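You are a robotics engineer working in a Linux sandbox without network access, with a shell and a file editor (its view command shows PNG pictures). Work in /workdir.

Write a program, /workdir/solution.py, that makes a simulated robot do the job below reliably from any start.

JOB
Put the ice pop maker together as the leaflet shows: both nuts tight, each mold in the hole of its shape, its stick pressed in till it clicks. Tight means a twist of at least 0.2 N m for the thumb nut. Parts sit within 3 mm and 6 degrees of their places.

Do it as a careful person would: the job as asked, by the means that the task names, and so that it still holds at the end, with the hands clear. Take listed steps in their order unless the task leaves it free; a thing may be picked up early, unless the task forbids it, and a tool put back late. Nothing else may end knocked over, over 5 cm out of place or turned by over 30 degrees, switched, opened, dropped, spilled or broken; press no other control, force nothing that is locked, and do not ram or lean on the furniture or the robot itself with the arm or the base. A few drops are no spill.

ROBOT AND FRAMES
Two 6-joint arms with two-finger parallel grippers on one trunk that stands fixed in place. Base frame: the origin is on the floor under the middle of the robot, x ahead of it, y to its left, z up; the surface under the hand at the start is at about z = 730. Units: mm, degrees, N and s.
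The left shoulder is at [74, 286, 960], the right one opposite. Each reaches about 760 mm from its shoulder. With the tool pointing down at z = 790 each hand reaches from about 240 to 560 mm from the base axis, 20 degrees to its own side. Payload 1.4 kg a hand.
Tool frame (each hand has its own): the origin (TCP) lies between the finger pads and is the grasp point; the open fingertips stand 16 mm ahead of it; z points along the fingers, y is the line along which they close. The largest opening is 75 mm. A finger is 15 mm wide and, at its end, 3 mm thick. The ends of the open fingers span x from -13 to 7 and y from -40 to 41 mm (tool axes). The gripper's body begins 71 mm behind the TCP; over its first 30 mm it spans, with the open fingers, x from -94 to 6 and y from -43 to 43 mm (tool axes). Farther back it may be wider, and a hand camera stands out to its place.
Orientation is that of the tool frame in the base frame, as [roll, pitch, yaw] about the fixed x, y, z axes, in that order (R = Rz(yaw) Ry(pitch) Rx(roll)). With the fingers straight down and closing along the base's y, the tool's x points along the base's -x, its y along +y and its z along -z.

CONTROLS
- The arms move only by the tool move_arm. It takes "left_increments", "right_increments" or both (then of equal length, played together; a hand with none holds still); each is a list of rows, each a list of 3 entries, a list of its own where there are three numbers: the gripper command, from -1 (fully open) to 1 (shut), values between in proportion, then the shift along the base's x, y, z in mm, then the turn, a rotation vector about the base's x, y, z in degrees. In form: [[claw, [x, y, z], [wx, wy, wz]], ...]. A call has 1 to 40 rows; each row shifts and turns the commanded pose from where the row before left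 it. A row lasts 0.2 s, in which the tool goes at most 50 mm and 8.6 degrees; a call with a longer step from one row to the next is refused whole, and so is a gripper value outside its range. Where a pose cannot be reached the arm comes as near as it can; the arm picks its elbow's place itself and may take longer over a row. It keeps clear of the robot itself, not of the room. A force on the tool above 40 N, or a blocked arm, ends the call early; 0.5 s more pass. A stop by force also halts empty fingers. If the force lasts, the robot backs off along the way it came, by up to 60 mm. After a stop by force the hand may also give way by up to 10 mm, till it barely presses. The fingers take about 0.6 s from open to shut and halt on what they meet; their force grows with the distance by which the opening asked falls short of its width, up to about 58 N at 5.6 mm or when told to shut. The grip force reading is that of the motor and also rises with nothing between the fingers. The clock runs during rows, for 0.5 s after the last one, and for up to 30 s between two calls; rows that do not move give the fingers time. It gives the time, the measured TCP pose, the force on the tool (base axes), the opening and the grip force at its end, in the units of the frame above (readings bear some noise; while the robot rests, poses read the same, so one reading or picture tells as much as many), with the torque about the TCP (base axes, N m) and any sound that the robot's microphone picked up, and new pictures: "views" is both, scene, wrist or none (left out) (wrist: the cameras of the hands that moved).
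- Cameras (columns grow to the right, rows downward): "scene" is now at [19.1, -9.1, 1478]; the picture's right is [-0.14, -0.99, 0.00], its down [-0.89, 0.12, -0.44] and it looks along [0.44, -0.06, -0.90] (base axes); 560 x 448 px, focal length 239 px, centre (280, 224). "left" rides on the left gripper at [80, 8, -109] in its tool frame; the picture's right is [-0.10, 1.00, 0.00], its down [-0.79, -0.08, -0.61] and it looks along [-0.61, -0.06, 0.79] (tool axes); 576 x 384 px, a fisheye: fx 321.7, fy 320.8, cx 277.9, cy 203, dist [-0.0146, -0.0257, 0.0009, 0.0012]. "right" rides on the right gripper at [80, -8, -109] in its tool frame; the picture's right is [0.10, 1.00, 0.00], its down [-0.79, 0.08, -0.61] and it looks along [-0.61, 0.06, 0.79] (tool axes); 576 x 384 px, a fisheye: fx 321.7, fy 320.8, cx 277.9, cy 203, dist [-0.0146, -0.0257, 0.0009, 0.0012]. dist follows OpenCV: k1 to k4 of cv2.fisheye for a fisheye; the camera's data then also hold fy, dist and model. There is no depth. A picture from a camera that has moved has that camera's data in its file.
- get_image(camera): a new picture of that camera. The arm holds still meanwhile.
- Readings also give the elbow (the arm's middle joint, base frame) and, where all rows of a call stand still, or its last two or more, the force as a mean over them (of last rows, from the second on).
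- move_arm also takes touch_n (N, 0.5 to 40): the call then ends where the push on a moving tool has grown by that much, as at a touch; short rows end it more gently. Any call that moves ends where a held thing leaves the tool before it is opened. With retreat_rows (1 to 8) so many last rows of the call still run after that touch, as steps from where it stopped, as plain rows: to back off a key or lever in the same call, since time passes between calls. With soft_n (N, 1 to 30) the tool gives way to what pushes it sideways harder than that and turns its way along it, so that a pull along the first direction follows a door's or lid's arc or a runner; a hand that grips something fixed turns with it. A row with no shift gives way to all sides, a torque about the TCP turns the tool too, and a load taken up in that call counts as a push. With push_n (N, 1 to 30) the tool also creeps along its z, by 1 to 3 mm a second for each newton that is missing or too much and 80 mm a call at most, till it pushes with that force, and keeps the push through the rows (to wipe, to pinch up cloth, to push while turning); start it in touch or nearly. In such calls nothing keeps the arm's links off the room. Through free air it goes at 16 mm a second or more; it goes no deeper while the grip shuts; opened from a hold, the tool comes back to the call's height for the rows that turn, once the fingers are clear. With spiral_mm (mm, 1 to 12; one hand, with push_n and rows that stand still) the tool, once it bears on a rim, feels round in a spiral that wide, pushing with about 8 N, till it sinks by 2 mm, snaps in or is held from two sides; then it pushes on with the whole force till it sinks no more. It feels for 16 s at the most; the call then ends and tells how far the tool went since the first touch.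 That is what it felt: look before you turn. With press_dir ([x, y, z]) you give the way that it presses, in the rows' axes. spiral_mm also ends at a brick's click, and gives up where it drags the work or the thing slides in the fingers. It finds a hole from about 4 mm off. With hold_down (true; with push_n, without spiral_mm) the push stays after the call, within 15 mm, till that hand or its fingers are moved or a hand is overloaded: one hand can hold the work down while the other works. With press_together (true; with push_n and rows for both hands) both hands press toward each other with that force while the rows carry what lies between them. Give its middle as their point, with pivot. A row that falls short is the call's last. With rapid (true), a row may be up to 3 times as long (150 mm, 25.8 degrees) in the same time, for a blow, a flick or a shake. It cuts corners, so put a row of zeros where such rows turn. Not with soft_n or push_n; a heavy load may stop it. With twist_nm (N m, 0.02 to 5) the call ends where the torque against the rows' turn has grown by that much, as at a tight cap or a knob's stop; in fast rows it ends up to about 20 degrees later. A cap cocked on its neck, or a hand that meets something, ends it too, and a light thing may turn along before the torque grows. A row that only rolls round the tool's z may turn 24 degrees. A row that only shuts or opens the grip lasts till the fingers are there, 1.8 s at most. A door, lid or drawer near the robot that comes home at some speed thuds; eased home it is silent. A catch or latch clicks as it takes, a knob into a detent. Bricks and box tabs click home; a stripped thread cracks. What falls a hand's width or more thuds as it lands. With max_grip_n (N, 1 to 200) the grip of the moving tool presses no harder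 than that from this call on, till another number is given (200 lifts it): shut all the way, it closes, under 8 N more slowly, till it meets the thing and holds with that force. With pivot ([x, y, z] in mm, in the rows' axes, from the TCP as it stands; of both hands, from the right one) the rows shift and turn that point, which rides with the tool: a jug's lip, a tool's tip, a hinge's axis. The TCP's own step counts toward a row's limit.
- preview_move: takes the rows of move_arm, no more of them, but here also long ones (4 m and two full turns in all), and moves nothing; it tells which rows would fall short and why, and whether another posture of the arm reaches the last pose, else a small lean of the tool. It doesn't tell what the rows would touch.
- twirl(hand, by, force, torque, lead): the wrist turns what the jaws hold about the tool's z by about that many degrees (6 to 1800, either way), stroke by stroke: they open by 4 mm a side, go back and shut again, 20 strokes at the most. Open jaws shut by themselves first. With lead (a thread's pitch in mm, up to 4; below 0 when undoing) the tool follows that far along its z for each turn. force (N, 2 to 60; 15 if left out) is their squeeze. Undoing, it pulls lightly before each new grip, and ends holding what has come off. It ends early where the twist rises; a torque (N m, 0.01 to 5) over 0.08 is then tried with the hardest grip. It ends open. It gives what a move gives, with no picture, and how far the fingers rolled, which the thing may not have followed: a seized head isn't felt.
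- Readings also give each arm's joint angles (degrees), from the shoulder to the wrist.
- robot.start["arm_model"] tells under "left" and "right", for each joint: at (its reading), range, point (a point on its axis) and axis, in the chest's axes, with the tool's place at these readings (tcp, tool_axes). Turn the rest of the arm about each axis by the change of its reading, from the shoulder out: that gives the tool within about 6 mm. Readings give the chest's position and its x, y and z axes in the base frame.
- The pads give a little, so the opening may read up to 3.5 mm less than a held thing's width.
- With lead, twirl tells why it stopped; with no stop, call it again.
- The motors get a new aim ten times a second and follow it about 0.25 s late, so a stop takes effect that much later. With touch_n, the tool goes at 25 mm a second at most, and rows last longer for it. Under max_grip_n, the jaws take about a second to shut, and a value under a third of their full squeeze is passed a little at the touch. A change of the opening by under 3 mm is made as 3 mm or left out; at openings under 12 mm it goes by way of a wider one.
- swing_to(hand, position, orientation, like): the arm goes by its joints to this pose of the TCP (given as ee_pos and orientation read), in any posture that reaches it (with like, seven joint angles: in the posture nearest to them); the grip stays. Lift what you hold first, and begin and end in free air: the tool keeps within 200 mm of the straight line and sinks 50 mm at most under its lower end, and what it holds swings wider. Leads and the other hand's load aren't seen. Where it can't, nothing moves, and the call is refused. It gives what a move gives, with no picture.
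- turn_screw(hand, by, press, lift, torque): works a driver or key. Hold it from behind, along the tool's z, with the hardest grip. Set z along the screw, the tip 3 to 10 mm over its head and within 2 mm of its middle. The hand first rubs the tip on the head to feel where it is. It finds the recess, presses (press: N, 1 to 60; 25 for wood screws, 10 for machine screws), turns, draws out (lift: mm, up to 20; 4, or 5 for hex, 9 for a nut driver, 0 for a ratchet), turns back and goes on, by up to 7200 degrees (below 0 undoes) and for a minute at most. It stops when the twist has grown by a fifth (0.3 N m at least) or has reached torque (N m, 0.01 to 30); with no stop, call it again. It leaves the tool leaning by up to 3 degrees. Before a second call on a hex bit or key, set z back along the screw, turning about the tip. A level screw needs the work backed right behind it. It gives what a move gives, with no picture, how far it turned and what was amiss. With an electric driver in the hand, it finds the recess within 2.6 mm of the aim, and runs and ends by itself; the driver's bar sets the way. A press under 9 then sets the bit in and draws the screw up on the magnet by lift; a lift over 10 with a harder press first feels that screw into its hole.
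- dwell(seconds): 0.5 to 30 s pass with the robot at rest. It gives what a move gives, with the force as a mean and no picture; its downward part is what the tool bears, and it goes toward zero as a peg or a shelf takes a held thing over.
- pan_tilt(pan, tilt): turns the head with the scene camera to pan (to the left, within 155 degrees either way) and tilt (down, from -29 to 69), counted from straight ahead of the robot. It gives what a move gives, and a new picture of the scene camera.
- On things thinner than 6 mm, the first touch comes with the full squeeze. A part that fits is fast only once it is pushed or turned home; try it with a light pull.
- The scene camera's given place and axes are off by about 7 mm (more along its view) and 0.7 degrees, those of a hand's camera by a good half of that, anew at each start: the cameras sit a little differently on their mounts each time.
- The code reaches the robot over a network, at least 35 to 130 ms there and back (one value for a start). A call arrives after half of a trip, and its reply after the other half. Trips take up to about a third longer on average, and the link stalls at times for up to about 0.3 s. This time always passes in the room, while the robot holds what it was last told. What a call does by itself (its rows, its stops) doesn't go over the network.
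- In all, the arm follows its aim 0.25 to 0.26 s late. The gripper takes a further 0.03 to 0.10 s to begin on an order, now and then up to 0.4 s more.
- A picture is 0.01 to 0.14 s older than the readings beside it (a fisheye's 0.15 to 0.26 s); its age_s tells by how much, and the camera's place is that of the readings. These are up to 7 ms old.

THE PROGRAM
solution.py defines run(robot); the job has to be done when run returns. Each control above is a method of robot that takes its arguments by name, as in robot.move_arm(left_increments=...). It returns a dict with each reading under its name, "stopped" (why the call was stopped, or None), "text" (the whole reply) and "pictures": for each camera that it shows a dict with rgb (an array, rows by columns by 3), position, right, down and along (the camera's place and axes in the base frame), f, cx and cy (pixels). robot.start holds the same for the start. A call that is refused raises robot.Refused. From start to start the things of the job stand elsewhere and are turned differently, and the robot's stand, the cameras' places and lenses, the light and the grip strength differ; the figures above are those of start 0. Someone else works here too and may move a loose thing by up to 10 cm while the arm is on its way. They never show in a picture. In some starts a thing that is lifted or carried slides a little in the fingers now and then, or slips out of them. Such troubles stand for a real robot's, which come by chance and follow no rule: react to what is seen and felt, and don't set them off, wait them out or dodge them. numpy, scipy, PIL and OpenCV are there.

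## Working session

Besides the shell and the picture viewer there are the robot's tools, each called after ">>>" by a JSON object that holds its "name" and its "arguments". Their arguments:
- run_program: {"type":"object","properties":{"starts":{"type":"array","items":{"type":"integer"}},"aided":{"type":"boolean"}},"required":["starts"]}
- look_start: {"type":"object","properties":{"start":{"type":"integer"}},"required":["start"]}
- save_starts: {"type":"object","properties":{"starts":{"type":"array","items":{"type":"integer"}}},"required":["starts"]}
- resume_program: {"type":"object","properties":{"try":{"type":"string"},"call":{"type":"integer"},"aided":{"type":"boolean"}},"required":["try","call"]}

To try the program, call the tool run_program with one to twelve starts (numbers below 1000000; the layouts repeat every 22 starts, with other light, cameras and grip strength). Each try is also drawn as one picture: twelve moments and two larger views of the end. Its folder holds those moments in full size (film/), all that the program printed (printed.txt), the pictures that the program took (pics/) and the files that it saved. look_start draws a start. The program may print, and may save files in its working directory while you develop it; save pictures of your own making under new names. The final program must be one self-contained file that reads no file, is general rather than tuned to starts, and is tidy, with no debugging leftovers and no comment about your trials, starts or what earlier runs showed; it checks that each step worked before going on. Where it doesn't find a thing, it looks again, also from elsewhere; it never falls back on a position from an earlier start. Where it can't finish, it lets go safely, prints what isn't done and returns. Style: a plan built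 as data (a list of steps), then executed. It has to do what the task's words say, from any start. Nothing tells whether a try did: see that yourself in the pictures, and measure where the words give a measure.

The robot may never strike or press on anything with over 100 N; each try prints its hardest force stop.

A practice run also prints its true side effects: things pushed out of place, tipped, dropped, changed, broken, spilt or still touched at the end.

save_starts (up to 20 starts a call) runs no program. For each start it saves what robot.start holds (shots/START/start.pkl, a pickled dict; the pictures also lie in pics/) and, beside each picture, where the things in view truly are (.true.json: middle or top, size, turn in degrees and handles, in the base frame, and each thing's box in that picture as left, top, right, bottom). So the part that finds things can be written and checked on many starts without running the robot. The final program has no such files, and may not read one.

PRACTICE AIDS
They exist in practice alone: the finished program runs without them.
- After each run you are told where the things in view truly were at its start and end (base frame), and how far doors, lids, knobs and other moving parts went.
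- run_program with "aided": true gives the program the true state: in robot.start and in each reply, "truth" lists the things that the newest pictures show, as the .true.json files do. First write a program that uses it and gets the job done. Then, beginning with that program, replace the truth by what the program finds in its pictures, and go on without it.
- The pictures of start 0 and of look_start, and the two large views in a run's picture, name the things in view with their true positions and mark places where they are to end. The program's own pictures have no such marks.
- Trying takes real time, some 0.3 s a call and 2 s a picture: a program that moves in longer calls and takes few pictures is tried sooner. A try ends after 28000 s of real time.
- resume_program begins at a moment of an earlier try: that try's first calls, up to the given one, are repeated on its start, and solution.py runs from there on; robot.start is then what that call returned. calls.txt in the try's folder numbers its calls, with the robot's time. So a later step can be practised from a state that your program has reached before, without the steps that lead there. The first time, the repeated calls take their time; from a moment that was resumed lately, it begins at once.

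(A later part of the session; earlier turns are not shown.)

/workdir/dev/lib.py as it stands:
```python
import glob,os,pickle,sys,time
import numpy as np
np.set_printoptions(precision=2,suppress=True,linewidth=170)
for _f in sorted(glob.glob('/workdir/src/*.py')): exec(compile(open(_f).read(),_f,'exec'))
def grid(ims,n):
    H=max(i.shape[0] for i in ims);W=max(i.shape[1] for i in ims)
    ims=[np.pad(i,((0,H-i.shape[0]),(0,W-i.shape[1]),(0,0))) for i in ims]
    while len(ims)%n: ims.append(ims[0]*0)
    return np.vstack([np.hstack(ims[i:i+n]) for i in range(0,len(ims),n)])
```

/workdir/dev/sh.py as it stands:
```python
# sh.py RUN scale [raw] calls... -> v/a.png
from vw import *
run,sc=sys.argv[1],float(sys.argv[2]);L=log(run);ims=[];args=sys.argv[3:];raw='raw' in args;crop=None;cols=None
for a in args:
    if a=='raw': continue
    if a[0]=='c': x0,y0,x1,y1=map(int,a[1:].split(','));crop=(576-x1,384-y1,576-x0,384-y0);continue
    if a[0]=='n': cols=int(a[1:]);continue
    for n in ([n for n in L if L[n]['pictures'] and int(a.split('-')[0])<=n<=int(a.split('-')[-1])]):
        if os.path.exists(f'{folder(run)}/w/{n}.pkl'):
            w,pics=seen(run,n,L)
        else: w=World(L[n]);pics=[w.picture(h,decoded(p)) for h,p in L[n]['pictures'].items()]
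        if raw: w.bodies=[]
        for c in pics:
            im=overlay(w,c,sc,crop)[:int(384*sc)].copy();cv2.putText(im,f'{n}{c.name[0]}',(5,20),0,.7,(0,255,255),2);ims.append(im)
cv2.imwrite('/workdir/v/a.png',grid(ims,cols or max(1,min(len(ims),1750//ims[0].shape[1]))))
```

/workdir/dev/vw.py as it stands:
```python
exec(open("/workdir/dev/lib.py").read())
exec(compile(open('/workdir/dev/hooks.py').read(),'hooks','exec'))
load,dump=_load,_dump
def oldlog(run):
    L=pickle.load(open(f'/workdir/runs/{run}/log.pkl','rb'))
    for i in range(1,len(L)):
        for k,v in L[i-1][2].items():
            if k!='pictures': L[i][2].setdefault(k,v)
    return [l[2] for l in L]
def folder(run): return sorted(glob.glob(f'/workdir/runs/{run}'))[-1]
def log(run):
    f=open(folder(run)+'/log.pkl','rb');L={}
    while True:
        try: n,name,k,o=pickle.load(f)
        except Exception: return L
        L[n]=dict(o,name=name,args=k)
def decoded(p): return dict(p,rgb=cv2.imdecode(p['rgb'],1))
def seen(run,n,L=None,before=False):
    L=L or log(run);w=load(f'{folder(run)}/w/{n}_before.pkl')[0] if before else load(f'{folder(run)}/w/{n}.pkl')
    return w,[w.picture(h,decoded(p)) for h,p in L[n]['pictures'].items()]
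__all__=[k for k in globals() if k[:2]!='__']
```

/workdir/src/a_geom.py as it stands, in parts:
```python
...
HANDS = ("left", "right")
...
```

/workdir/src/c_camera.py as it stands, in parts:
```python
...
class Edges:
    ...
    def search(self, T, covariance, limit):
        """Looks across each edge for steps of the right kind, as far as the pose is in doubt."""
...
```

```bash
cd /workdir && cut -c1-190 runs/020_start0/out.txt
```

```text
== [0] t=0 cpu=1 survey #0
  [16] low ['rack 0.21/268']
  [18] low ['rack 0.34/397']
  [20] low ['rack 0.35/395']
  [22] low ['rack 0.35/323']
  [24] low ['rack 0.32/302']
  [26] adopt -> round mold [299.  208.2 782.3] z[-0. -0.  1.] x[ 0.31 -0.95 -0.  ] sup 0.76/452
  [26] adopt -> round mold [299.2 146.  782.4] z[-0.  0.  1.] x[-0.98  0.17 -0.  ] sup 0.81/438
  [26] adopt -> square mold [388.9 208.4 782.5] z[-0.  0.  1.] x[ 0.01 -1.    0.  ] sup 0.79/533
  [26] adopt -> square mold [389.2 146.3 782. ] z[-0. -0.  1.] x[-0.  1.  0.] sup 0.75/471
  [26] adopt -> flat mold [479.6 146.8 782.4] z[-0.  0.  1.] x[-1.   -0.01 -0.  ] sup 0.78/475
  [26] adopt -> flat mold [479.  208.6 782.6] z[-0.  0.  1.] x[-1.   -0.01 -0.  ] sup 0.78/340
  [26] adopt -> stand [ 485.4 -443.7  782.8] z[-0.04  0.07  1.  ] x[-0.01  1.   -0.07] sup 0.63/338
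  [26] adopt -> nut [ 251.8 -452.8  746.7] z[ 0.02 -0.05  1.  ] x[-1.    0.02  0.02] sup 0.85/133 bore 2.8
  [26] adopt -> round stick [ 396.7 -400.2  762.3] z[ 0.74 -0.61 -0.28] x[ 0.23 -0.17  0.96] sup 0.76/268
  [26] adopt -> round stick [ 242.9 -389.9  760.8] z[-0.89 -0.1  -0.45] x[-0.45 -0.03  0.89] sup 0.79/213
  [26] adopt -> square stick [ 464.6 -347.3  800.7] z[-0.02  0.01  1.  ] x[ 0.    1.   -0.01] sup 0.71/391
  [26] adopt -> square stick [ 199.7 -241.   752.8] z[-0.06 -0.95 -0.32] x[-1.    0.06  0.02] sup 0.83/264
  [26] adopt -> flat stick [ 464.8 -272.   799.9] z[-0.01 -0.    1.  ] x[-0.  1.  0.] sup 0.74/403
  [26] adopt -> flat stick [ 316.5 -450.8  755.3] z[-0.01  0.98 -0.21] x[-1.   -0.02 -0.02] sup 0.76/466
  [30] low ['round stick 0.31/102']
  [32] low ['rack 0.24/248']
  [34] low ['rack 0.25/164']
  [34] adopt -> nut [ 246.6 -296.5  747.6] z[0.01 0.03 1.  ] x[-0.94 -0.33  0.02] sup 0.75/25 bore 0.0
  [57] adopt -> stand [ 391.3 -441.3  781.5] z[-0.04 -0.06  1.  ] x[-0.01 -1.   -0.06] sup 0.79/92
== [57] t=169.3 cpu=42 draw near base #0
== [57] t=169.3 cpu=42 stand up sticks #0
== [57] t=169.3 cpu=78 place left stand #0
  [57] pinch stand at [ 485. -443.  782.] right w12 z56 t16 c0.0 exit [ 0.  0. 25.]
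  [65] pinch -> opening 11.1
  [68] take -> sup 0.75/71 off plan [-3.2 -1.  -1.8 -0.5 -1.4 -0. ]
  [68] insert t14
  [74] insert -> [ 2.4 -1.5  0.6]
  [78] set_in -> [ 0.4 -0.3  0.1] sup 0.69/79
== [78] t=230.8 cpu=80 place right stand #0
  [78] pinch stand at [ 391. -441.  781.] right w12 z56 t17 c0.0 exit [ 0.  0. 45.]
  [86] pinch -> opening 11.1
  [90] take -> sup 0.71/74 off plan [-1.3 -0.7 -1.3 -0.7 -1.5  0.1]
  [90] insert t13
  [98] insert -> [ 2.5 -1.3  0.5]
  [102] set_in -> [ 0.4 -0.3  0.6] sup 0.73/78
== [102] t=271.5 cpu=83 place top plate #0
  [102] pinch plate at [389. 318. 761.] left w10 z16 t30 c0.9 exit [ 0.  0. 75.]
  [110] pinch -> opening 11.5
  [115] take -> sup 0.89/376 off plan [ 1.9  0.9 -1.2 -0.1  0.1  0.1]
  [115] insert t30
  [120] insert -> [ 1.  -0.9  0.2]
  [124] set_in -> [ 0.4 -0.5  0.2] sup 0.88/395
== [124] t=308.5 cpu=85 screw right nut #0
  [124] pinch nut at [ 252. -452.  748.] right w25 z11 t0 c0.3 exit [ 0.  0. 25.]
  [131] pinch -> opening 25.6
  [134] low ['rack 0.34/213']
  [134] take -> sup 0.69/31 off plan [-0.4 -0.4 -0.3 -0.9 -2.6  0. ]
  [134] insert t3
  [140] insert -> [ 0.4 -0.9  0.3]
  [184] stopped: stopped in row 25 (right hand): the torque grew by the amount asked; the commanded pose is now the measured one
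  [186] tighten sweep 57
  [196] tighten -> True
== [199] t=509.9 cpu=102 screw left nut #0
screw left nut, attempt 1: no way is found to bring the nut to its place
== [199] t=509.9 cpu=116 screw left nut #1
screw left nut, attempt 2: no way is found to bring the nut to its place
== [199] t=509.9 cpu=132 screw left nut #2
screw left nut, attempt 3: no way is found to bring the nut to its place
== [199] t=509.9 cpu=148 screw left nut #3
screw left nut, attempt 4: no way is found to bring the nut to its place
== [199] t=509.9 cpu=164 screw left nut #4
screw left nut, attempt 5: no way is found to bring the nut to its place
== [199] t=509.9 cpu=179 screw left nut #5
screw left nut, attempt 6: no way is found to bring the nut to its place
== [199] t=509.9 cpu=195 screw left nut #6
screw left nut, attempt 7: no way is found to bring the nut to its place
== [200] t=544.0 cpu=211 end
left ['screw left nut', 'place far round mold', 'place far square mold'] fails 7 t 544.0
```

```bash
cd /workdir && grep -v adopt runs/020_start9/out.txt | cut -c1-170 | head -230
```

```text
== [0] t=0 cpu=1 survey #0
== [26] t=54.7 cpu=26 draw near base #0
  [26] pinch base at [543. -65. 748.] right w21 z32 t15 c0.1 exit None
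  [34] pinch -> opening 20.6
== [40] t=105.2 cpu=27 stand up sticks #0
== [40] t=105.2 cpu=28 place left stand #0
  [40] pinch stand at [ 492. -449.  781.] right w12 z56 t15 c0.0 exit [ 0.  0. 25.]
  [48] pinch -> opening 11.2
  [51] take -> sup 0.82/67 off plan [-2.2  0.5 -4.   0.1 -1.6  0.4]
  [51] insert t13
  [61] insert -> [1.  1.8 0.6]
place left stand, attempt 1: the stand does not sit in its place
== [66] t=150.9 cpu=31 place left stand #1
  [66] pinch stand at [442.  50. 796.] left w12 z56 t29 c0.3 exit [ 0.  0. 25.]
  [75] pinch -> opening 11.2
  [78] take -> sup 0.81/73 off plan [-3.1 -0.2  2.3  0.5 -3.6 -0.3]
  [78] insert t26
  [88] insert -> [1.7 2.2 0.4]
  [92] set_in -> [ 0.4 -0.   0.7] sup 0.83/75
== [92] t=192.0 cpu=33 place right stand #0
  [92] pinch stand at [ 587. -449.  781.] right w12 z56 t30 c0.1 exit [ 0.  0. 25.]
  [101] pinch -> opening 11.2
  [104] take -> sup 0.69/70 off plan [-3.5  0.4 -1.8  0.5 -1.1  0.3]
  [104] insert t28
  [110] insert -> [2.4 0.2 0.4]
  [114] set_in -> [ 0.4 -0.2  0.4] sup 0.84/77
== [114] t=232.8 cpu=35 place top plate #0
  [114] pinch plate at [493. 310. 762.] left w10 z16 t45 c0.8 exit [ 0.  0. 75.]
  [121] pinch -> opening 11.5
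  [126] take -> sup 0.74/350 off plan [ 1.6  0.4 -0.7  0.2  0.3  0.1]
  [126] insert t45
  [131] wiggle [0.3, 0.0, 1.8]
  [144] insert -> [ 0.5 -0.8  0.7]
  [148] set_in -> [ 0.3 -0.6  0.1] sup 0.84/388
== [148] t=288.3 cpu=38 screw right nut #0
  [148] pinch nut at [ 337. -318.  744.] right w25 z11 t23 c1.6 exit [ 0.  0. 25.]
  [156] pinch -> opening 25.9
  [159] take -> sup 0.65/33 off plan [-0.   0.6 -1.  -0.4 -1.8 -0. ]
  [159] insert t2
  [168] insert -> [1.1 0.3 0.2]
  [213] stopped: stopped in row 21 (right hand): the torque grew by the amount asked; the commanded pose is now the measured one
  [215] tighten sweep 58
  [230] tighten -> True
== [233] t=502.1 cpu=60 screw left nut #0
screw left nut, attempt 1: no way is found to bring the nut to its place
== [233] t=502.1 cpu=79 screw left nut #1
  [233] pinch nut at [ 368. -271.  748.] right w25 z14 t42 c6.4 askew exit [ 0.  0. 75.]
  [239] pinch -> opening 26.9
  [244] take -> sup 0.36/40 off plan [-0.1  0.2  1.4 -0.8 -5.2  5. ]
  [244] put_down nut [440.   8. 826.] [0. 0. 1.]
  [251] put_down -> nut [439.3  14.1 834.4] z[-0.    0.01  1.  ] x[ 0.09 -1.    0.01] sup 0.78/45
  [251] pinch nut at [439.  14. 834.] left w25 z14 t16 c0.8 exit [ 0.  0. 25.]
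  [259] pinch -> opening 25.5
  [262] take -> sup 0.76/34 off plan [ 0.3  0.3 -1.2  0.5  2.5 -0.1]
  [262] put_down nut [492. 341. 738.] [0. 0. 1.]
  [272] put_down -> nut [496.7 341.  747. ] z[ 0.02 -0.04  1.  ] x[ 0.07 -1.   -0.04] sup 0.79/50
  [272] pinch nut at [497. 341. 747.] left w25 z14 t2 c0.8 exit [ 0.  0. 25.]
screw left nut, attempt 2: the left hand does not get to the nut
== [280] t=625.6 cpu=118 screw left nut #2
  [280] pinch nut at [496. 341. 747.] left w25 z14 t4 c0.8 exit [ 0.  0. 25.]
  [286] pinch -> opening 26.2
  [289] take -> sup 0.63/33 off plan [-1.4 -0.2 -2.   0.   1.3  0. ]
  [289] insert t1
  [298] wiggle [1.8, -1.7, 4.8]
  [309] wiggle [1.0, 0.5, 3.6]
  [320] insert -> [0.8 0.4 0.1]
  [475] stopped: stopped in row 3 (left hand): the torque grew by the amount asked; the commanded pose is now the measured one
  [477] tighten sweep 19
  [486] tighten -> True
== [489] t=989.0 cpu=121 place far round mold #0
  [489] pinch round mold at [403. 138. 783.] right w40 z87 t30 c0.1 exit [ 0.  0. 25.]
place far round mold, attempt 1: the round mold is not between the fingers
  [501] find_again round mold [402.7 138.4 783. ] z[-0. -0.  1.] x[0.71 0.7  0.  ] sup 0.72/132
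  [505] low ['round mold 0.04/112?']
  [507] low ['round mold 0.00/93?', 'square mold 0.23/122']
  [509] low ['round mold 0.01/113?', 'square mold 0.08/118?']
  [509] find_again square mold [503.4 193.7 787.5] z[ 0.04 -0.14  0.99] x[ 0.99  0.14 -0.02] sup 0.08/118
  [513] low ['square mold 0.24/81?']
  [515] low ['square mold 0.25/152?']
  [517] low ['square mold 0.18/145?']
== [517] t=1063.5 cpu=127 place far round mold #1
  [517] pinch round mold at [403. 200. 783.] right w40 z87 t45 c0.3 exit [ 0.  0. 45.]
  [526] pinch -> opening 38.8
  [530] take -> sup 0.61/120 off plan [-0.2  1.8 -1.2 -0.2  0.2  0.5]
  [530] insert t45
  [545] insert -> [ 2.1 -0.6  0.2]
  [549] set_in -> [ 0.8 -0.3  0.2] sup 0.78/129
== [549] t=1128.1 cpu=136 place far square mold #0
  [549] pinch square mold at [518. 200. 784.] left w36 z87 t17 c0.1 exit [ 0.  0. 40.]
  [557] pinch -> opening 35.3
  [561] take -> sup 0.78/106 off plan [ 1.1 -0.7 -0.9  0.7  0.  -0.2]
  [561] insert t45
  [576] wiggle [-2.2, 0.6, 0.8]
  [588] insert -> [1.7 1.5 0.7]
  [592] set_in -> [ 0.8 -0.2  0.6] sup 0.40/74
== [592] t=1196.8 cpu=139 place far flat mold #0
  [592] pinch flat mold at [583. 200. 783.] left w26 z87 t45 c0.1 exit [ 0.  0. 25.]
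  [598] pinch -> opening 25.2
  [601] take -> sup 0.69/130 off plan [ 2.1 -0.  -0.6 -0.2  0.3  0.1]
  [601] insert t45
  [614] insert -> [0.6 0.4 0.5]
  [618] set_in -> [0.6 0.  0.2] sup 0.82/125
== [618] t=1238.9 cpu=142 place near round mold #0
  [618] pinch round mold at [431. 178. 759.] left w40 z87 t40 c0.3 exit [ 0.  0. 25.]
  [626] pinch -> opening 38.5
  [629] take -> sup 0.84/86 off plan [-3.7 -0.8  1.4  0.3 -1.9 -0.3]
  [629] insert t58
  [639] insert -> [ 1.4 -0.   0.5]
  [643] set_in -> [1.1 0.1 0.1] sup 0.73/116
== [643] t=1282.4 cpu=145 place near square mold #0
  [643] pinch square mold at [473. 126. 783.] left w36 z87 t30 c0.1 exit [ 0.  0. 25.]
  [651] pinch -> opening 35.3
  [654] take -> sup 0.65/138 off plan [-2.7 -1.1 -0.8  0.7 -0.7 -0.5]
  [654] insert t29
  [666] insert -> [0.7 0.2 0.6]
  [670] set_in -> [ 0.3 -0.1  0.4] sup 0.87/130
== [670] t=1328.3 cpu=147 place near flat mold #0
  [670] pinch flat mold at [583. 138. 783.] left w26 z87 t30 c0.1 exit [ 0.  0. 25.]
  [677] pinch -> opening 25.5
  [680] take -> sup 0.74/138 off plan [ 0.7 -0.1 -2.  -0.   0.3 -0.3]
  [680] insert t30
  [693] insert -> [0.6 0.2 0.2]
  [697] set_in -> [0.4 0.  0.3] sup 0.85/119
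== [697] t=1370.7 cpu=149 plug far round stick #0
  [697] pinch round stick at [ 493. -279.  800.] right w11 z82 t30 c0.4 exit [ 0.  0. 70.]
  [705] pinch -> opening 11.2
  [710] take -> sup 0.79/97 off plan [-0.9  1.9 -1.7 -0.8 -0.4 -0.3]
  [710] insert t30
  [726] insert -> [0.7 5.3 0.4]
  [730] set_in -> [1.  2.4 0.2] sup 0.78/75
  [730] pressings -> right t10 w27.0
  [743] heard: snap [[5.3, 0.1, 26.4]]
  [746] press_home -> [0.3 0.6 1.4]
== [746] t=1457.8 cpu=159 plug far square stick #0
  [746] pinch square stick at [ 418. -279.  800.] right w11 z82 t30 c0.4 exit [ 0.  0. 70.]
  [754] pinch -> opening 11.2
  [759] take -> sup 0.81/88 off plan [-1.6  1.5 -2.  -0.5 -0.2  0. ]
  [759] insert t30
  [771] insert -> [1.2 1.5 0.4]
  [775] set_in -> [0.8 1.2 0.2] sup 0.80/62
  [775] pressings -> right t10 w27.0
  [786] heard: snap [[1.5, 0.0, 19.0]]
  [789] press_home -> [0.2 0.3 1.4]
== [789] t=1525.2 cpu=162 plug far flat stick #0
  [789] pinch flat stick at [ 568. -280.  800.] right w21 z98 t30 c1.3 exit [ 0.  0. 70.]
  [797] pinch -> opening 21.0
  [802] take -> sup 0.78/118 off plan [-2.   0.9 -1.6 -0.5 -0.1 -0.1]
  [802] insert t30
  [821] insert -> [ 6.7 -0.3  0.7]
  [823] stopped: stopped in row 1 (right hand): the force on the tool passed its limit at 40 N (the readings are from after the stop); the commanded pose is now the measu
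  [825] low ['flat mold 0.10/85', 'square mold 0.09/42?']
plug far flat stick, attempt 1: the square mold is not where it was
  [825] find_again square mold [480.3 -68.  797. ] z[ 0.01 -0.01  1.  ] x[ 1.   -0.06 -0.01] sup 0.09/42
  [829] low ['square stick 0.06/30?', 'square mold 0.05/14?']
  [831] low ['plate 0.17/254', 'flat mold 0.22/118?', 'square stick 0.10/16?', 'square mold 0.31/13?']
  [833] low ['plate 0.19/167', 'flat mold 0.07/37?', 'square stick 0.26/23?', 'square mold 0.57/9?']
  [836] low ['plate 0.17/212', 'flat mold 0.82/113?', 'square stick 0.80/50?', 'square mold 0.71/22?']
  [838] low ['flat mold 0.78/117?', 'square stick 0.00/0?', 'square mold 0.22/6?']
  [840] low ['flat mold 0.75/124?', 'square stick 0.86/56?', 'square mold 0.90/28?']
  [840] find_again square stick [489.4 -69.4 832.8] z[0.12 0.   0.99] x[-0.08 -1.    0.01] sup 0.86/56
  [844] low ['flat mold 0.72/35?', 'square stick 0.72/7?']
  [846] low ['flat mold 0.76/115?', 'square stick 0.68/48?']
  [848] low ['flat mold 0.00/0?', 'square stick 0.69/74?']
  [851] low ['round mold 0.24/26', 'flat mold 0.81/109?', 'square stick 0.67/73?']
  [853] low ['flat mold 0.78/92?', 'square stick 0.81/33?']
  [855] low ['plate 0.12/218?', 'flat mold 0.78/64?', 'square stick 0.62/32?']
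  [855] find_again plate [447.3 -66.8 832.8] z[ 0.02 -0.    1.  ] x[-0.07 -1.    0.  ] sup 0.12/218
  [859] low ['plate 0.47/205?', 'flat mold 0.82/31?']
  [861] low ['plate 0.13/122?', 'flat mold 0.72/19?']
  [863] low ['plate 0.50/243?', 'flat mold 0.83/143?']
  [866] low ['plate 0.45/188?', 'flat mold 0.84/129?']
  [868] low ['plate 0.41/181?', 'flat mold 0.79/63?']
  [870] low ['plate 0.47/222?', 'flat mold 0.79/102?']
  [870] find_again flat mold [ 396.1 -129.5  806.4] z[ 0.13 -0.01  0.99] x[ 0.06  1.   -0.  ] sup 0.79/102
  [874] low ['flat mold 0.84/65?']
  [876] low ['flat mold 0.84/115?']
  [878] low ['flat mold 0.00/0?']
== [924] t=1856.8 cpu=212 plug far flat stick #1
plug far flat stick, attempt 2: the top plate is not in its place
== [970] t=1983.9 cpu=232 plug near round stick #0
plug near round stick, attempt 1: the top plate is not in its place
== [1016] t=2100.6 cpu=249 plug near round stick #1
plug near round stick, attempt 2: the top plate is not in its place
== [1062] t=2221.0 cpu=268 plug near square stick #0
plug near square stick, attempt 1: the top plate is not in its place
== [1108] t=2341.1 cpu=290 plug near square stick #1
plug near square stick, attempt 2: the top plate is not in its place
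== [1154] t=2467.9 cpu=308 plug near flat stick #0
plug near flat stick, attempt 1: the top plate is not in its place
  [1189] low ['stand 0.11/29']
== [1200] t=2592.9 cpu=326 plug near flat stick #1
plug near flat stick, attempt 2: the top plate is not in its place
== [1246] t=2715.8 cpu=347 plug far flat stick #2
plug far flat stick, attempt 3: the top plate is not in its place
== [1269] t=2781.7 cpu=351 plug far flat stick #3
plug far flat stick, attempt 4: the top plate is not in its place
== [1269] t=2781.7 cpu=351 plug near round stick #2
plug near round stick, attempt 3: the top plate is not in its place
== [1269] t=2781.7 cpu=351 plug near round stick #3
plug near round stick, attempt 4: the top plate is not in its place
== [1269] t=2781.7 cpu=351 plug near square stick #2
plug near square stick, attempt 3: the top plate is not in its place
== [1269] t=2781.7 cpu=351 plug near square stick #3
plug near square stick, attempt 4: the top plate is not in its place
== [1269] t=2781.7 cpu=351 plug near flat stick #2
plug near flat stick, attempt 3: the top plate is not in its place
== [1269] t=2781.7 cpu=351 plug near flat stick #3
plug near flat stick, attempt 4: the top plate is not in its place
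== [1269] t=2781.7 cpu=352 plug far flat stick #4
plug far flat stick, attempt 5: the top plate is not in its place
== [1269] t=2781.7 cpu=352 plug far flat stick #5
plug far flat stick, attempt 6: the top plate is not in its place
== [1269] t=2781.7 cpu=352 plug near round stick #4
plug near round stick, attempt 5: the top plate is not in its place
== [1269] t=2781.7 cpu=352 plug near round stick #5
plug near round stick, attempt 6: the top plate is not in its place
== [1269] t=2781.7 cpu=352 plug near square stick #4
plug near square stick, attempt 5: the top plate is not in its place
== [1269] t=2781.7 cpu=352 plug near square stick #5
plug near square stick, attempt 6: the top plate is not in its place
== [1269] t=2781.7 cpu=352 plug near flat stick #4
plug near flat stick, attempt 5: the top plate is not in its place
== [1269] t=2781.7 cpu=352 plug near flat stick #5
plug near flat stick, attempt 6: the top plate is not in its place
== [1269] t=2781.7 cpu=352 plug far flat stick #6
plug far flat stick, attempt 7: the top plate is not in its place
== [1269] t=2781.7 cpu=352 plug near round stick #6
plug near round stick, attempt 7: the top plate is not in its place
== [1269] t=2781.7 cpu=352 plug near square stick #6
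plug near square stick, attempt 7: the top plate is not in its place
```

```bash
cd /workdir/dev && cat > tr.py <<'E'
# tr.py RUN a-b pattern : truth at calls
from vw import *
L=log(sys.argv[1]);a,b=map(int,(sys.argv[2].split('-')*2)[:2] if '-' in sys.argv[2] else [sys.argv[2]]*2);import re
for n in L:
    if a<=n<=b and L[n].get('truth') and L[n]['pictures']:
        print(n,[ (t['name'],t.get('middle') or t.get('top'),t.get('turn') ) if 0 else t for t in L[n]['truth'] if re.search(sys.argv[3],t['name'])][:int(os.environ.get('N',9))])
E
N=1 python3 tr.py 020_start9 697-712 plate
```

```text
697 [{'name': 'mold plate', 'centre': [434.0, -67.0, 831.0], 'size': [272.0, 154.0, 23.0], 'yaw': -94.0, 'tilt': 0, 'foot_top_z': [820.0, 843.0]}]
700 [{'name': 'mold plate', 'centre': [434.0, -67.0, 831.0], 'size': [272.0, 154.0, 23.0], 'yaw': -94.0, 'tilt': 0, 'foot_top_z': [820.0, 843.0]}]
710 [{'name': 'mold plate', 'centre': [434.0, -67.0, 831.0], 'size': [272.0, 154.0, 23.0], 'yaw': -94.0, 'tilt': 0, 'foot_top_z': [820.0, 843.0]}]
712 [{'name': 'mold plate', 'centre': [434.0, -67.0, 831.0], 'size': [272.0, 154.0, 23.0], 'yaw': -94.0, 'tilt': 0, 'foot_top_z': [820.0, 843.0]}]
```

```bash
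cd /workdir/dev && cat > tr.py <<'E'
# tr.py RUN a-b pattern : truth at calls (only changes)
from vw import *
import re
L=log(sys.argv[1]);a,b=map(int,(sys.argv[2].split('-')*2)[:2]);last=set()
for n in L:
    if a<=n<=b and L[n].get('truth') and L[n]['pictures']:
        s=[f"{t['name']} {[int(v) for v in t['centre']]} y{t['yaw']:.0f} t{t.get('tilt')}" for t in L[n]['truth'] if re.search(sys.argv[3],t['name'])]
        new=[x for x in s if x not in last];last|=set(s)
        if new: print(n,'; '.join(new))
E
cat > calls.py <<'E'
# calls.py RUN a-b : brief of calls
from vw import *
L=log(sys.argv[1]);a,b=map(int,(sys.argv[2].split('-')*2)[:2])
for n in L:
    if a<=n<=b:
        o=L[n];k=o['args']
        for h in HANDS:
            r=k.get(h+'_increments')
            if r: print(n,h[0],len(r),'c%.2f'%r[-1][0],'d',np.sum([x[1] for x in r],0).round(1),'w',np.sum([x[2] for x in r],0).round(1),'->',o[h+'_ee_pos'],'F',o[h+'_wrist_force'],'op',o[h+'_gripper_width'],'P' if o['pictures'] else '',o.get('heard') or '',(o.get('stopped') or '')[:30])
E
python3 tr.py 020_start9 697-840 'plate|mold|stand|base|flat'; python3 calls.py 020_start9 736-746; python3 calls.py 020_start9 802-825
```

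```text
697 freezer base [434, -67, 747] y-94 t0; end stand [441, 50, 794] y-95 t0; mold plate [434, -67, 831] y-94 t0; round mold [472, -135, 797] y-41 t0; round mold [396, 2, 797] y-149 t0; square mold [477, -69, 797] y-4 t0; square mold [391, -64, 797] y86 t0; flat mold [481, -3, 797] y-94 t0; flat mold [388, -130, 797] y-94 t0; flat pop stick [565, -280, 800] y-90 t0; flat pop stick [490, -355, 800] y-90 t0
700 end stand [426, -185, 794] y-95 t0
746 round mold [472, -136, 797] y-41 t0; flat mold [387, -130, 797] y-94 t0
775 round mold [473, -136, 797] y-41 t0; square mold [392, -64, 797] y86 t0
802 flat pop stick [566, -280, 869] y-90 t0
804 flat pop stick [480, -6, 911] y-93 t1
814 mold plate [438, -67, 833] y-94 t3; round mold [474, -136, 796] y-41 t3; round mold [398, 2, 801] y-149 t3; square mold [479, -69, 796] y-4 t3; square mold [394, -64, 801] y86 t3; flat mold [484, -3, 796] y-93 t3; flat mold [390, -130, 801] y-94 t3; flat pop stick [486, -3, 859] y-94 t2; mold board [490, 245, 740] y-90 t0
825 mold plate [444, -67, 834] y-94 t8; round mold [478, -136, 796] y-39 t7; round mold [402, 2, 806] y-154 t8; square mold [482, -70, 796] y-4 t8; square mold [398, -64, 806] y86 t8; flat mold [487, -4, 795] y-94 t6; flat mold [394, -130, 806] y-94 t8; flat pop stick [493, 0, 836] y-95 t11
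829 end stand [447, 50, 797] y-95 t8
831 end stand [431, -186, 797] y-95 t8
736 r 2 c0.28 d [-0.6 -1.8 -0.7] w [-0.1  0.2  0.3] -> [474.4, -135.4, 867.4] F [-0.8, 0.2, 0.4] op 26.9   
737 r 2 c0.28 d [0.5 0.6 1.9] w [ 0.2 -0.1 -0.2] -> [474.2, -135.6, 867.9] F [3.1, 1.7, 0.2] op 26.9   
738 r 4 c0.28 d [ 0.  0. -7.] w [0. 0. 0.] -> [475.3, -133.9, 864.5] F [-3.6, -1.8, 1.2] op 26.9   
739 r 7 c0.28 d [-21.5  -6.  -24.6] w [-2.   5.9  0.3] -> [474.1, -134.5, 863.2] F [-0.6, 0.0, 7.4] op 26.9   
740 r 6 c0.28 d [-17.   -4.9 -16.6] w [-1.5  4.4  0.2] -> [471.9, -134.3, 861.7] F [1.8, 0.4, 13.7] op 26.9   
741 r 6 c0.28 d [-17.5  -5.2 -14.9] w [-1.5  4.4  0.2] -> [470.9, -134.1, 860.5] F [1.6, -0.8, 19.2] op 26.9   
742 r 5 c0.28 d [-15.   -4.6 -11.2] w [-1.3  3.6  0.1] -> [468.8, -134.4, 858.4] F [2.6, 0.8, 22.1] op 26.9   
743 r 5 c0.28 d [-15.2  -4.7 -10.1] w [-1.3  3.6  0.1] -> [468.2, -134.5, 854.3] F [5.3, 0.1, 26.4] op 26.9  snap 
744 r 7 c0.28 d [86.2 25.4 77.3] w [  7.5 -21.9  -0.8] -> [474.7, -133.7, 864.0] F [2.5, 1.3, 0.8] op 26.9   
745 r 8 c0.28 d [-10.2   2.3  54.1] w [0.  0.  0.2] -> [464.2, -134.8, 911.0] F [1.5, -0.2, -0.6] op 26.9   
746 r 1 c0.28 d [0. 0. 0.] w [0. 0. 0.] -> [464.2, -134.8, 911.0] F [1.1, -0.7, -0.2] op 26.9 P  
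802 r 1 c1.00 d [0. 0. 0.] w [0. 0. 0.] -> [560.4, -281.0, 920.4] F [0.4, 0.2, -0.8] op 21.0 P  
803 r 14 c1.00 d [-87.  279.6  35.8] w [ 0.4  2.6 -3.3] -> [473.6, -2.2, 961.6] F [-2.6, -3.3, -1.5] op 21.0   
804 r 1 c1.00 d [0. 0. 0.] w [0. 0. 0.] -> [473.6, -2.2, 961.8] F [-1.6, -2.2, -1.4] op 21.0 P  
805 r 3 c1.00 d [ -0.2   2.3 -11.7] w [ 0.6  0.2 -1.3] -> [475.0, -0.8, 953.0] F [0.1, -0.1, -0.3] op 21.0   
806 r 2 c1.00 d [-1.6  1.  -2.9] w [0.1 0.3 0.1] -> [474.1, -0.4, 949.9] F [0.6, -0.7, 0.5] op 21.0   
807 r 5 c1.00 d [  0.   0. -12.] w [0. 0. 0.] -> [473.4, -1.1, 933.9] F [1.2, 0.4, 0.3] op 21.0   
808 r 7 c1.00 d [ -0.4   1.6 -32.1] w [ 0.5 -0.6  0.3] -> [473.5, 0.6, 910.5] F [0.9, 0.1, 3.3] op 21.0   
809 r 3 c1.00 d [ 0.6 -1.6 -8.7] w [-0.3  0.9 -0.1] -> [474.9, -1.2, 909.5] F [-5.4, -4.3, 3.1] op 21.0   
810 r 3 c1.00 d [-0.4 -0.3 -7.7] w [-0.3  0.9 -0.1] -> [474.6, -0.3, 909.2] F [-2.8, -2.2, 4.9] op 21.0   
811 r 3 c1.00 d [-0.1 -1.2 -7.4] w [-0.3  0.8 -0.2] -> [477.4, 0.8, 908.8] F [-0.5, -0.1, 8.3] op 21.0   
812 r 3 c1.00 d [-2.9 -2.3 -7. ] w [-0.4  1.1 -0.1] -> [480.2, -0.6, 907.5] F [-3.9, -2.8, 7.4] op 21.0   
813 r 3 c1.00 d [-7.2  1.2 -5.7] w [-0.5  1.2  0.4] -> [479.1, 1.9, 907.0] F [-4.1, -3.9, 8.2] op 21.0   
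814 r 1 c1.00 d [0. 0. 0.] w [0. 0. 0.] -> [479.3, 1.6, 907.2] F [-0.8, -2.3, 8.8] op 21.0 P  
815 r 4 c1.00 d [ -4.6   0.4 -12.9] w [-0.3 -0.9  0.3] -> [482.5, 2.7, 904.7] F [0.8, -1.3, 12.5] op 21.0   
816 r 4 c1.00 d [ -8.   -0.9 -10.1] w [-0.2  1.4  0.6] -> [482.2, 2.1, 903.7] F [0.8, -0.9, 14.6] op 21.0   
817 r 3 c1.00 d [-7.7 -0.4 -8.9] w [-0.7  2.6  0.4] -> [482.4, 3.0, 903.1] F [-1.1, -4.0, 14.7] op 21.0   
818 r 3 c1.00 d [-8.  -1.4 -8.3] w [-0.4  2.1  0.3] -> [482.2, 3.0, 902.7] F [0.0, -2.3, 18.3] op 21.0   
819 r 3 c1.00 d [-7.8 -1.4 -7.9] w [-0.4  2.1  0.2] -> [482.0, 3.6, 899.6] F [-0.5, -2.3, 17.7] op 21.0   
820 r 3 c1.00 d [-7.6 -2.  -4.8] w [-0.3  1.8  0.1] -> [481.0, 3.8, 893.3] F [2.0, -1.5, 15.2] op 21.0   
821 r 5 c1.00 d [  0.   0. -12.] w [0. 0. 0.] -> [478.9, 5.6, 883.6] F [1.0, -2.0, 18.8] op 21.0   
822 r 3 c1.00 d [0. 0. 4.] w [0. 0. 0.] -> [478.6, 5.3, 883.6] F [1.0, -3.3, 18.3] op 21.0   
823 r 2 c0.15 d [0. 0. 0.] w [0. 0. 0.] -> [470.5, 6.3, 870.7] F [-1.1, -1.7, 0.6] op 31.8   stopped in row 1 (right hand):
824 r 8 c0.15 d [-24.6   1.3  43.4] w [ 0.1  0.1 -0.1] -> [443.5, 7.4, 904.5] F [1.8, 0.2, -1.1] op 31.8   
825 r 1 c0.15 d [0. 0. 0.] w [0. 0. 0.] -> [443.5, 7.5, 904.5] F [0.8, -0.4, -0.6] op 31.8 P  
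```

```bash
cd /workdir/dev && python3 sh.py 020_start9 1 802-825
```

```text
(no output)
```

View /workdir/v/a.png

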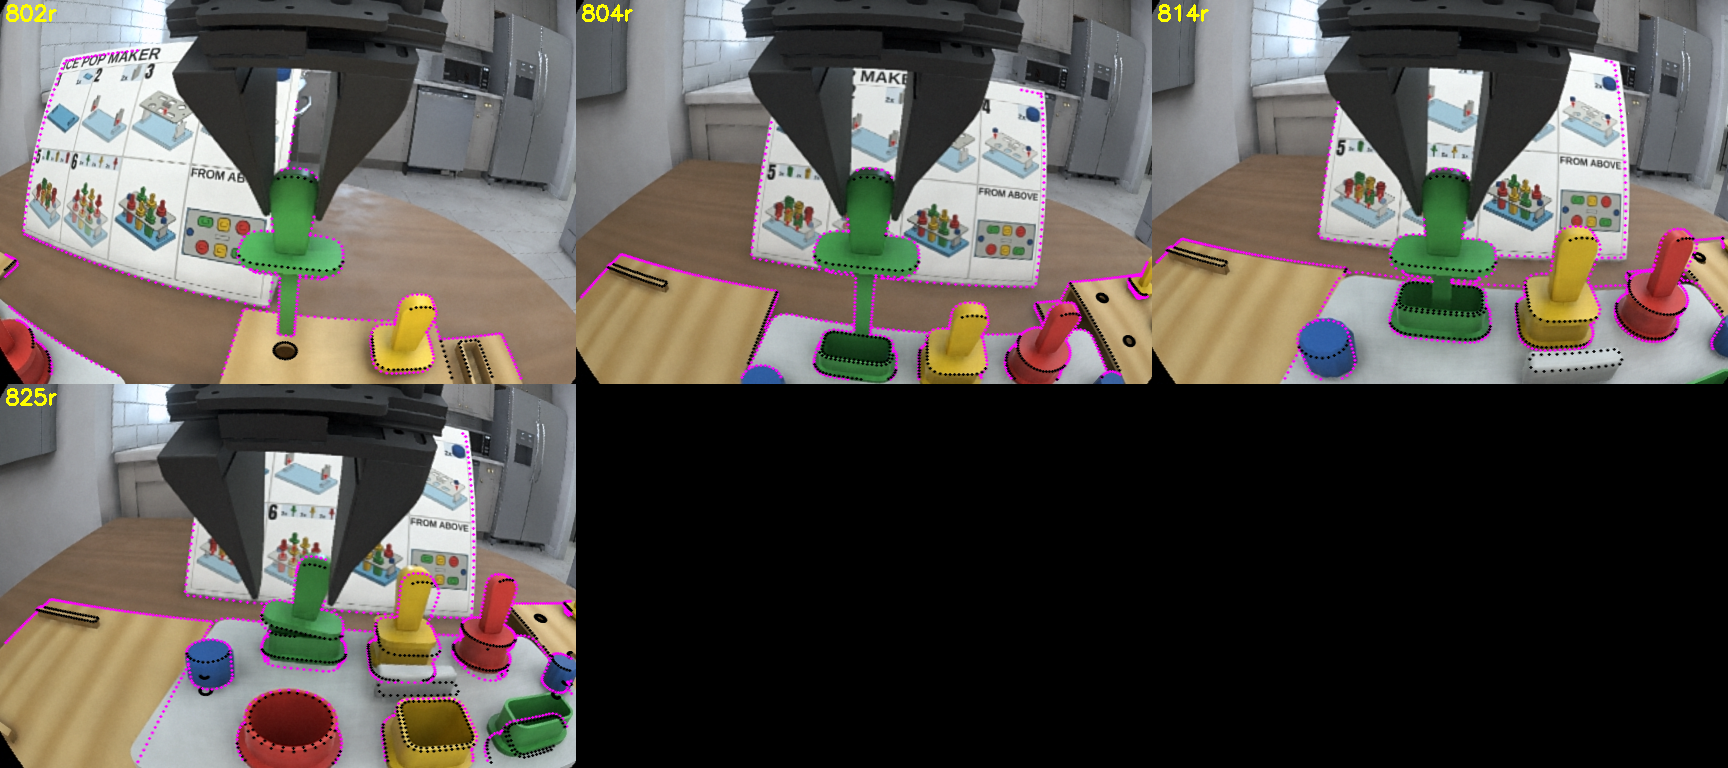

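```bash
cd /workdir/dev && python3 calls.py 020_start9 490-500; python3 tr.py 020_start9 489-510 'round mold|square mold'; python3 calls.py 020_start9 273-280;  python3 calls.py 020_start9 52-65; python3 tr.py 020_start9 52-66 'stand|base';python3 sh.py 020_start9 1 489-503 65 270-279
```

```text
490 l 22 c0.02 d [-254.4  450.7  162.9] w [ 13.8 -10.3 -11.2] -> [187.3, 502.1, 1061.9] F [0.4, -0.5, -0.8] op 36.8   
491 r 31 c-0.68 d [ 190.9  620.2 -177. ] w [ -0.8 -14.7 105.3] -> [377.7, 116.3, 886.1] F [-3.3, -3.7, -0.6] op 63.0   
492 r 1 c-0.68 d [0. 0. 0.] w [0. 0. 0.] -> [376.9, 117.2, 885.7] F [-1.1, -0.9, -0.1] op 63.0 P  
493 r 3 c-0.68 d [  5.2  11.3 -20.3] w [ 0.4  0.6 -0.3] -> [382.1, 127.7, 865.7] F [-1.3, -1.3, 0.1] op 63.0   
494 r 2 c-0.68 d [ 3.4  2.  -5.5] w [ 0.3  0.2 -0.5] -> [384.9, 131.0, 859.7] F [-1.0, -2.1, -0.8] op 63.0   
495 r 7 c-0.68 d [ 10.8   7.3 -21.8] w [ 0.1  0.  -0. ] -> [393.9, 138.8, 839.7] F [-1.0, -1.0, 0.6] op 63.0   
496 r 2 c-0.68 d [ 1.9 -0.6 -1.8] w [-0.1  0.   0. ] -> [397.6, 139.1, 837.4] F [-3.0, -2.8, -0.6] op 63.0   
497 r 2 c-0.68 d [-3.6  0.5  0.5] w [-0.1 -0.4  0.3] -> [395.2, 139.5, 835.6] F [0.7, 1.9, 0.8] op 63.0   
498 r 2 c1.00 d [0. 0. 0.] w [0. 0. 0.] -> [395.5, 138.0, 835.5] F [-0.8, -1.2, -0.4] op 0.0   
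499 r 1 c1.00 d [ 2.8 -2.3 -0.9] w [-0.7 -0.2  0.6] -> [397.1, 138.0, 835.9] F [-0.9, 0.3, -0.3] op 0.0   
500 r 2 c0.63 d [0. 0. 0.] w [0. 0. 0.] -> [396.2, 137.9, 837.3] F [-0.9, -1.4, -0.5] op 14.0   
489 round mold [400, 200, 782] y0 t0; round mold [400, 138, 782] y0 t0; square mold [490, 200, 782] y0 t0; square mold [470, 126, 782] y-178 t0
503 round mold [428, 178, 759] y-51 t84; square mold [516, 200, 784] y1 t28
273 l 6 c-0.15 d [ 14.9 -16.7   5.4] w [17.  13.2 -1.3] -> [497.7, 338.2, 813.3] F [-4.0, -0.2, 0.4] op 42.7   
274 l 1 c-0.15 d [0. 0. 0.] w [0. 0. 0.] -> [498.0, 338.1, 813.4] F [-2.0, -0.8, 0.4] op 42.7 P  
275 l 3 c-0.15 d [ -1.3   0.9 -22.8] w [ 1.2  0.3 -1. ] -> [497.4, 338.9, 792.5] F [0.8, 0.3, 1.0] op 42.7   
276 l 2 c-0.15 d [-0.9  1.  -7.8] w [-0.   0.2 -0.3] -> [496.1, 339.9, 783.5] F [-1.2, 0.6, 1.7] op 42.7   
277 l 7 c-0.15 d [ -0.3   3.  -24.9] w [-0.  -0.   0.2] -> [498.0, 342.1, 760.0] F [-0.2, -1.3, 0.2] op 42.7   
278 l 2 c-0.15 d [-2.2  0.7 -1.3] w [0.  0.1 0.5] -> [495.8, 344.3, 757.0] F [0.4, -0.8, 1.1] op 42.7   
279 l 2 c-0.15 d [ 0.1 -3.6  1.7] w [-0.  -0.3 -0.1] -> [493.0, 342.0, 754.1] F [2.8, 0.0, -0.9] op 42.7   
280 l 9 c-0.15 d [ 1.2 -3.2 50. ] w [-0.  0. -0.] -> [493.5, 338.5, 802.4] F [-0.4, 0.8, -0.4] op 42.7   
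52 r 29 c1.00 d [-52.  507.3  11.5] w [ 1.7  3.5 -3.4] -> [435.2, 53.1, 836.1] F [1.6, 1.5, 1.6] op 11.2   
53 r 1 c1.00 d [0. 0. 0.] w [0. 0. 0.] -> [434.8, 53.1, 837.5] F [1.6, 0.8, -0.6] op 11.2 P  
54 r 3 c1.00 d [ 4.3 -0.6 -6.6] w [-0.1 -0.4 -2.6] -> [439.3, 54.0, 835.5] F [0.5, 0.4, 0.1] op 11.2   
55 r 2 c1.00 d [ 0.1 -1.9 -4.6] w [-0.2  0.7 -0.4] -> [439.5, 52.7, 832.0] F [-5.8, -5.4, -0.2] op 11.2   
56 r 2 c1.00 d [-0.1 -0.7 -1.1] w [0.1 0.4 0.1] -> [440.4, 52.2, 831.3] F [3.6, 4.0, -0.6] op 11.2   
57 r 2 c1.00 d [-1.  -0.2 -0.4] w [0.2 0.1 0.2] -> [439.9, 52.5, 830.8] F [0.3, 0.4, -0.1] op 11.2   
58 r 2 c1.00 d [-0.9 -0.   0.1] w [0.2 0.1 0.2] -> [439.7, 52.1, 828.6] F [0.3, 0.6, 0.3] op 11.2   
59 r 2 c1.00 d [-1.8  1.6  2.3] w [-0.3 -0.4  0.4] -> [437.8, 54.0, 829.0] F [4.9, 3.7, -0.5] op 11.2   
60 r 5 c1.00 d [  0.   0. -12.] w [0. 0. 0.] -> [439.1, 54.4, 825.1] F [1.8, 0.9, 2.0] op 11.2   
61 r 7 c1.00 d [  0.    0.  -17.2] w [0. 0. 0.] -> [438.5, 54.0, 814.6] F [3.0, 1.9, 4.6] op 11.2   
62 r 3 c1.00 d [0. 0. 4.] w [0. 0. 0.] -> [438.4, 54.0, 814.7] F [0.1, 0.6, 2.7] op 11.2   
63 r 2 c0.41 d [0. 0. 0.] w [0. 0. 0.] -> [438.0, 53.9, 811.2] F [-1.8, -2.5, 0.9] op 22.0   
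64 r 8 c0.41 d [-10.5   0.8  48.8] w [-0.1 -0.   0. ] -> [427.1, 52.0, 850.8] F [0.9, 0.1, -2.1] op 22.0   
65 r 1 c0.41 d [0. 0. 0.] w [0. 0. 0.] -> [427.0, 52.0, 850.4] F [-0.4, -0.6, -0.3] op 22.0 P  
53 freezer base [434, -68, 747] y-94 t0; end stand [439, 49, 817] y-94 t3; end stand [585, -450, 782] y-90 t0
65 end stand [441, 50, 794] y-94 t0
```

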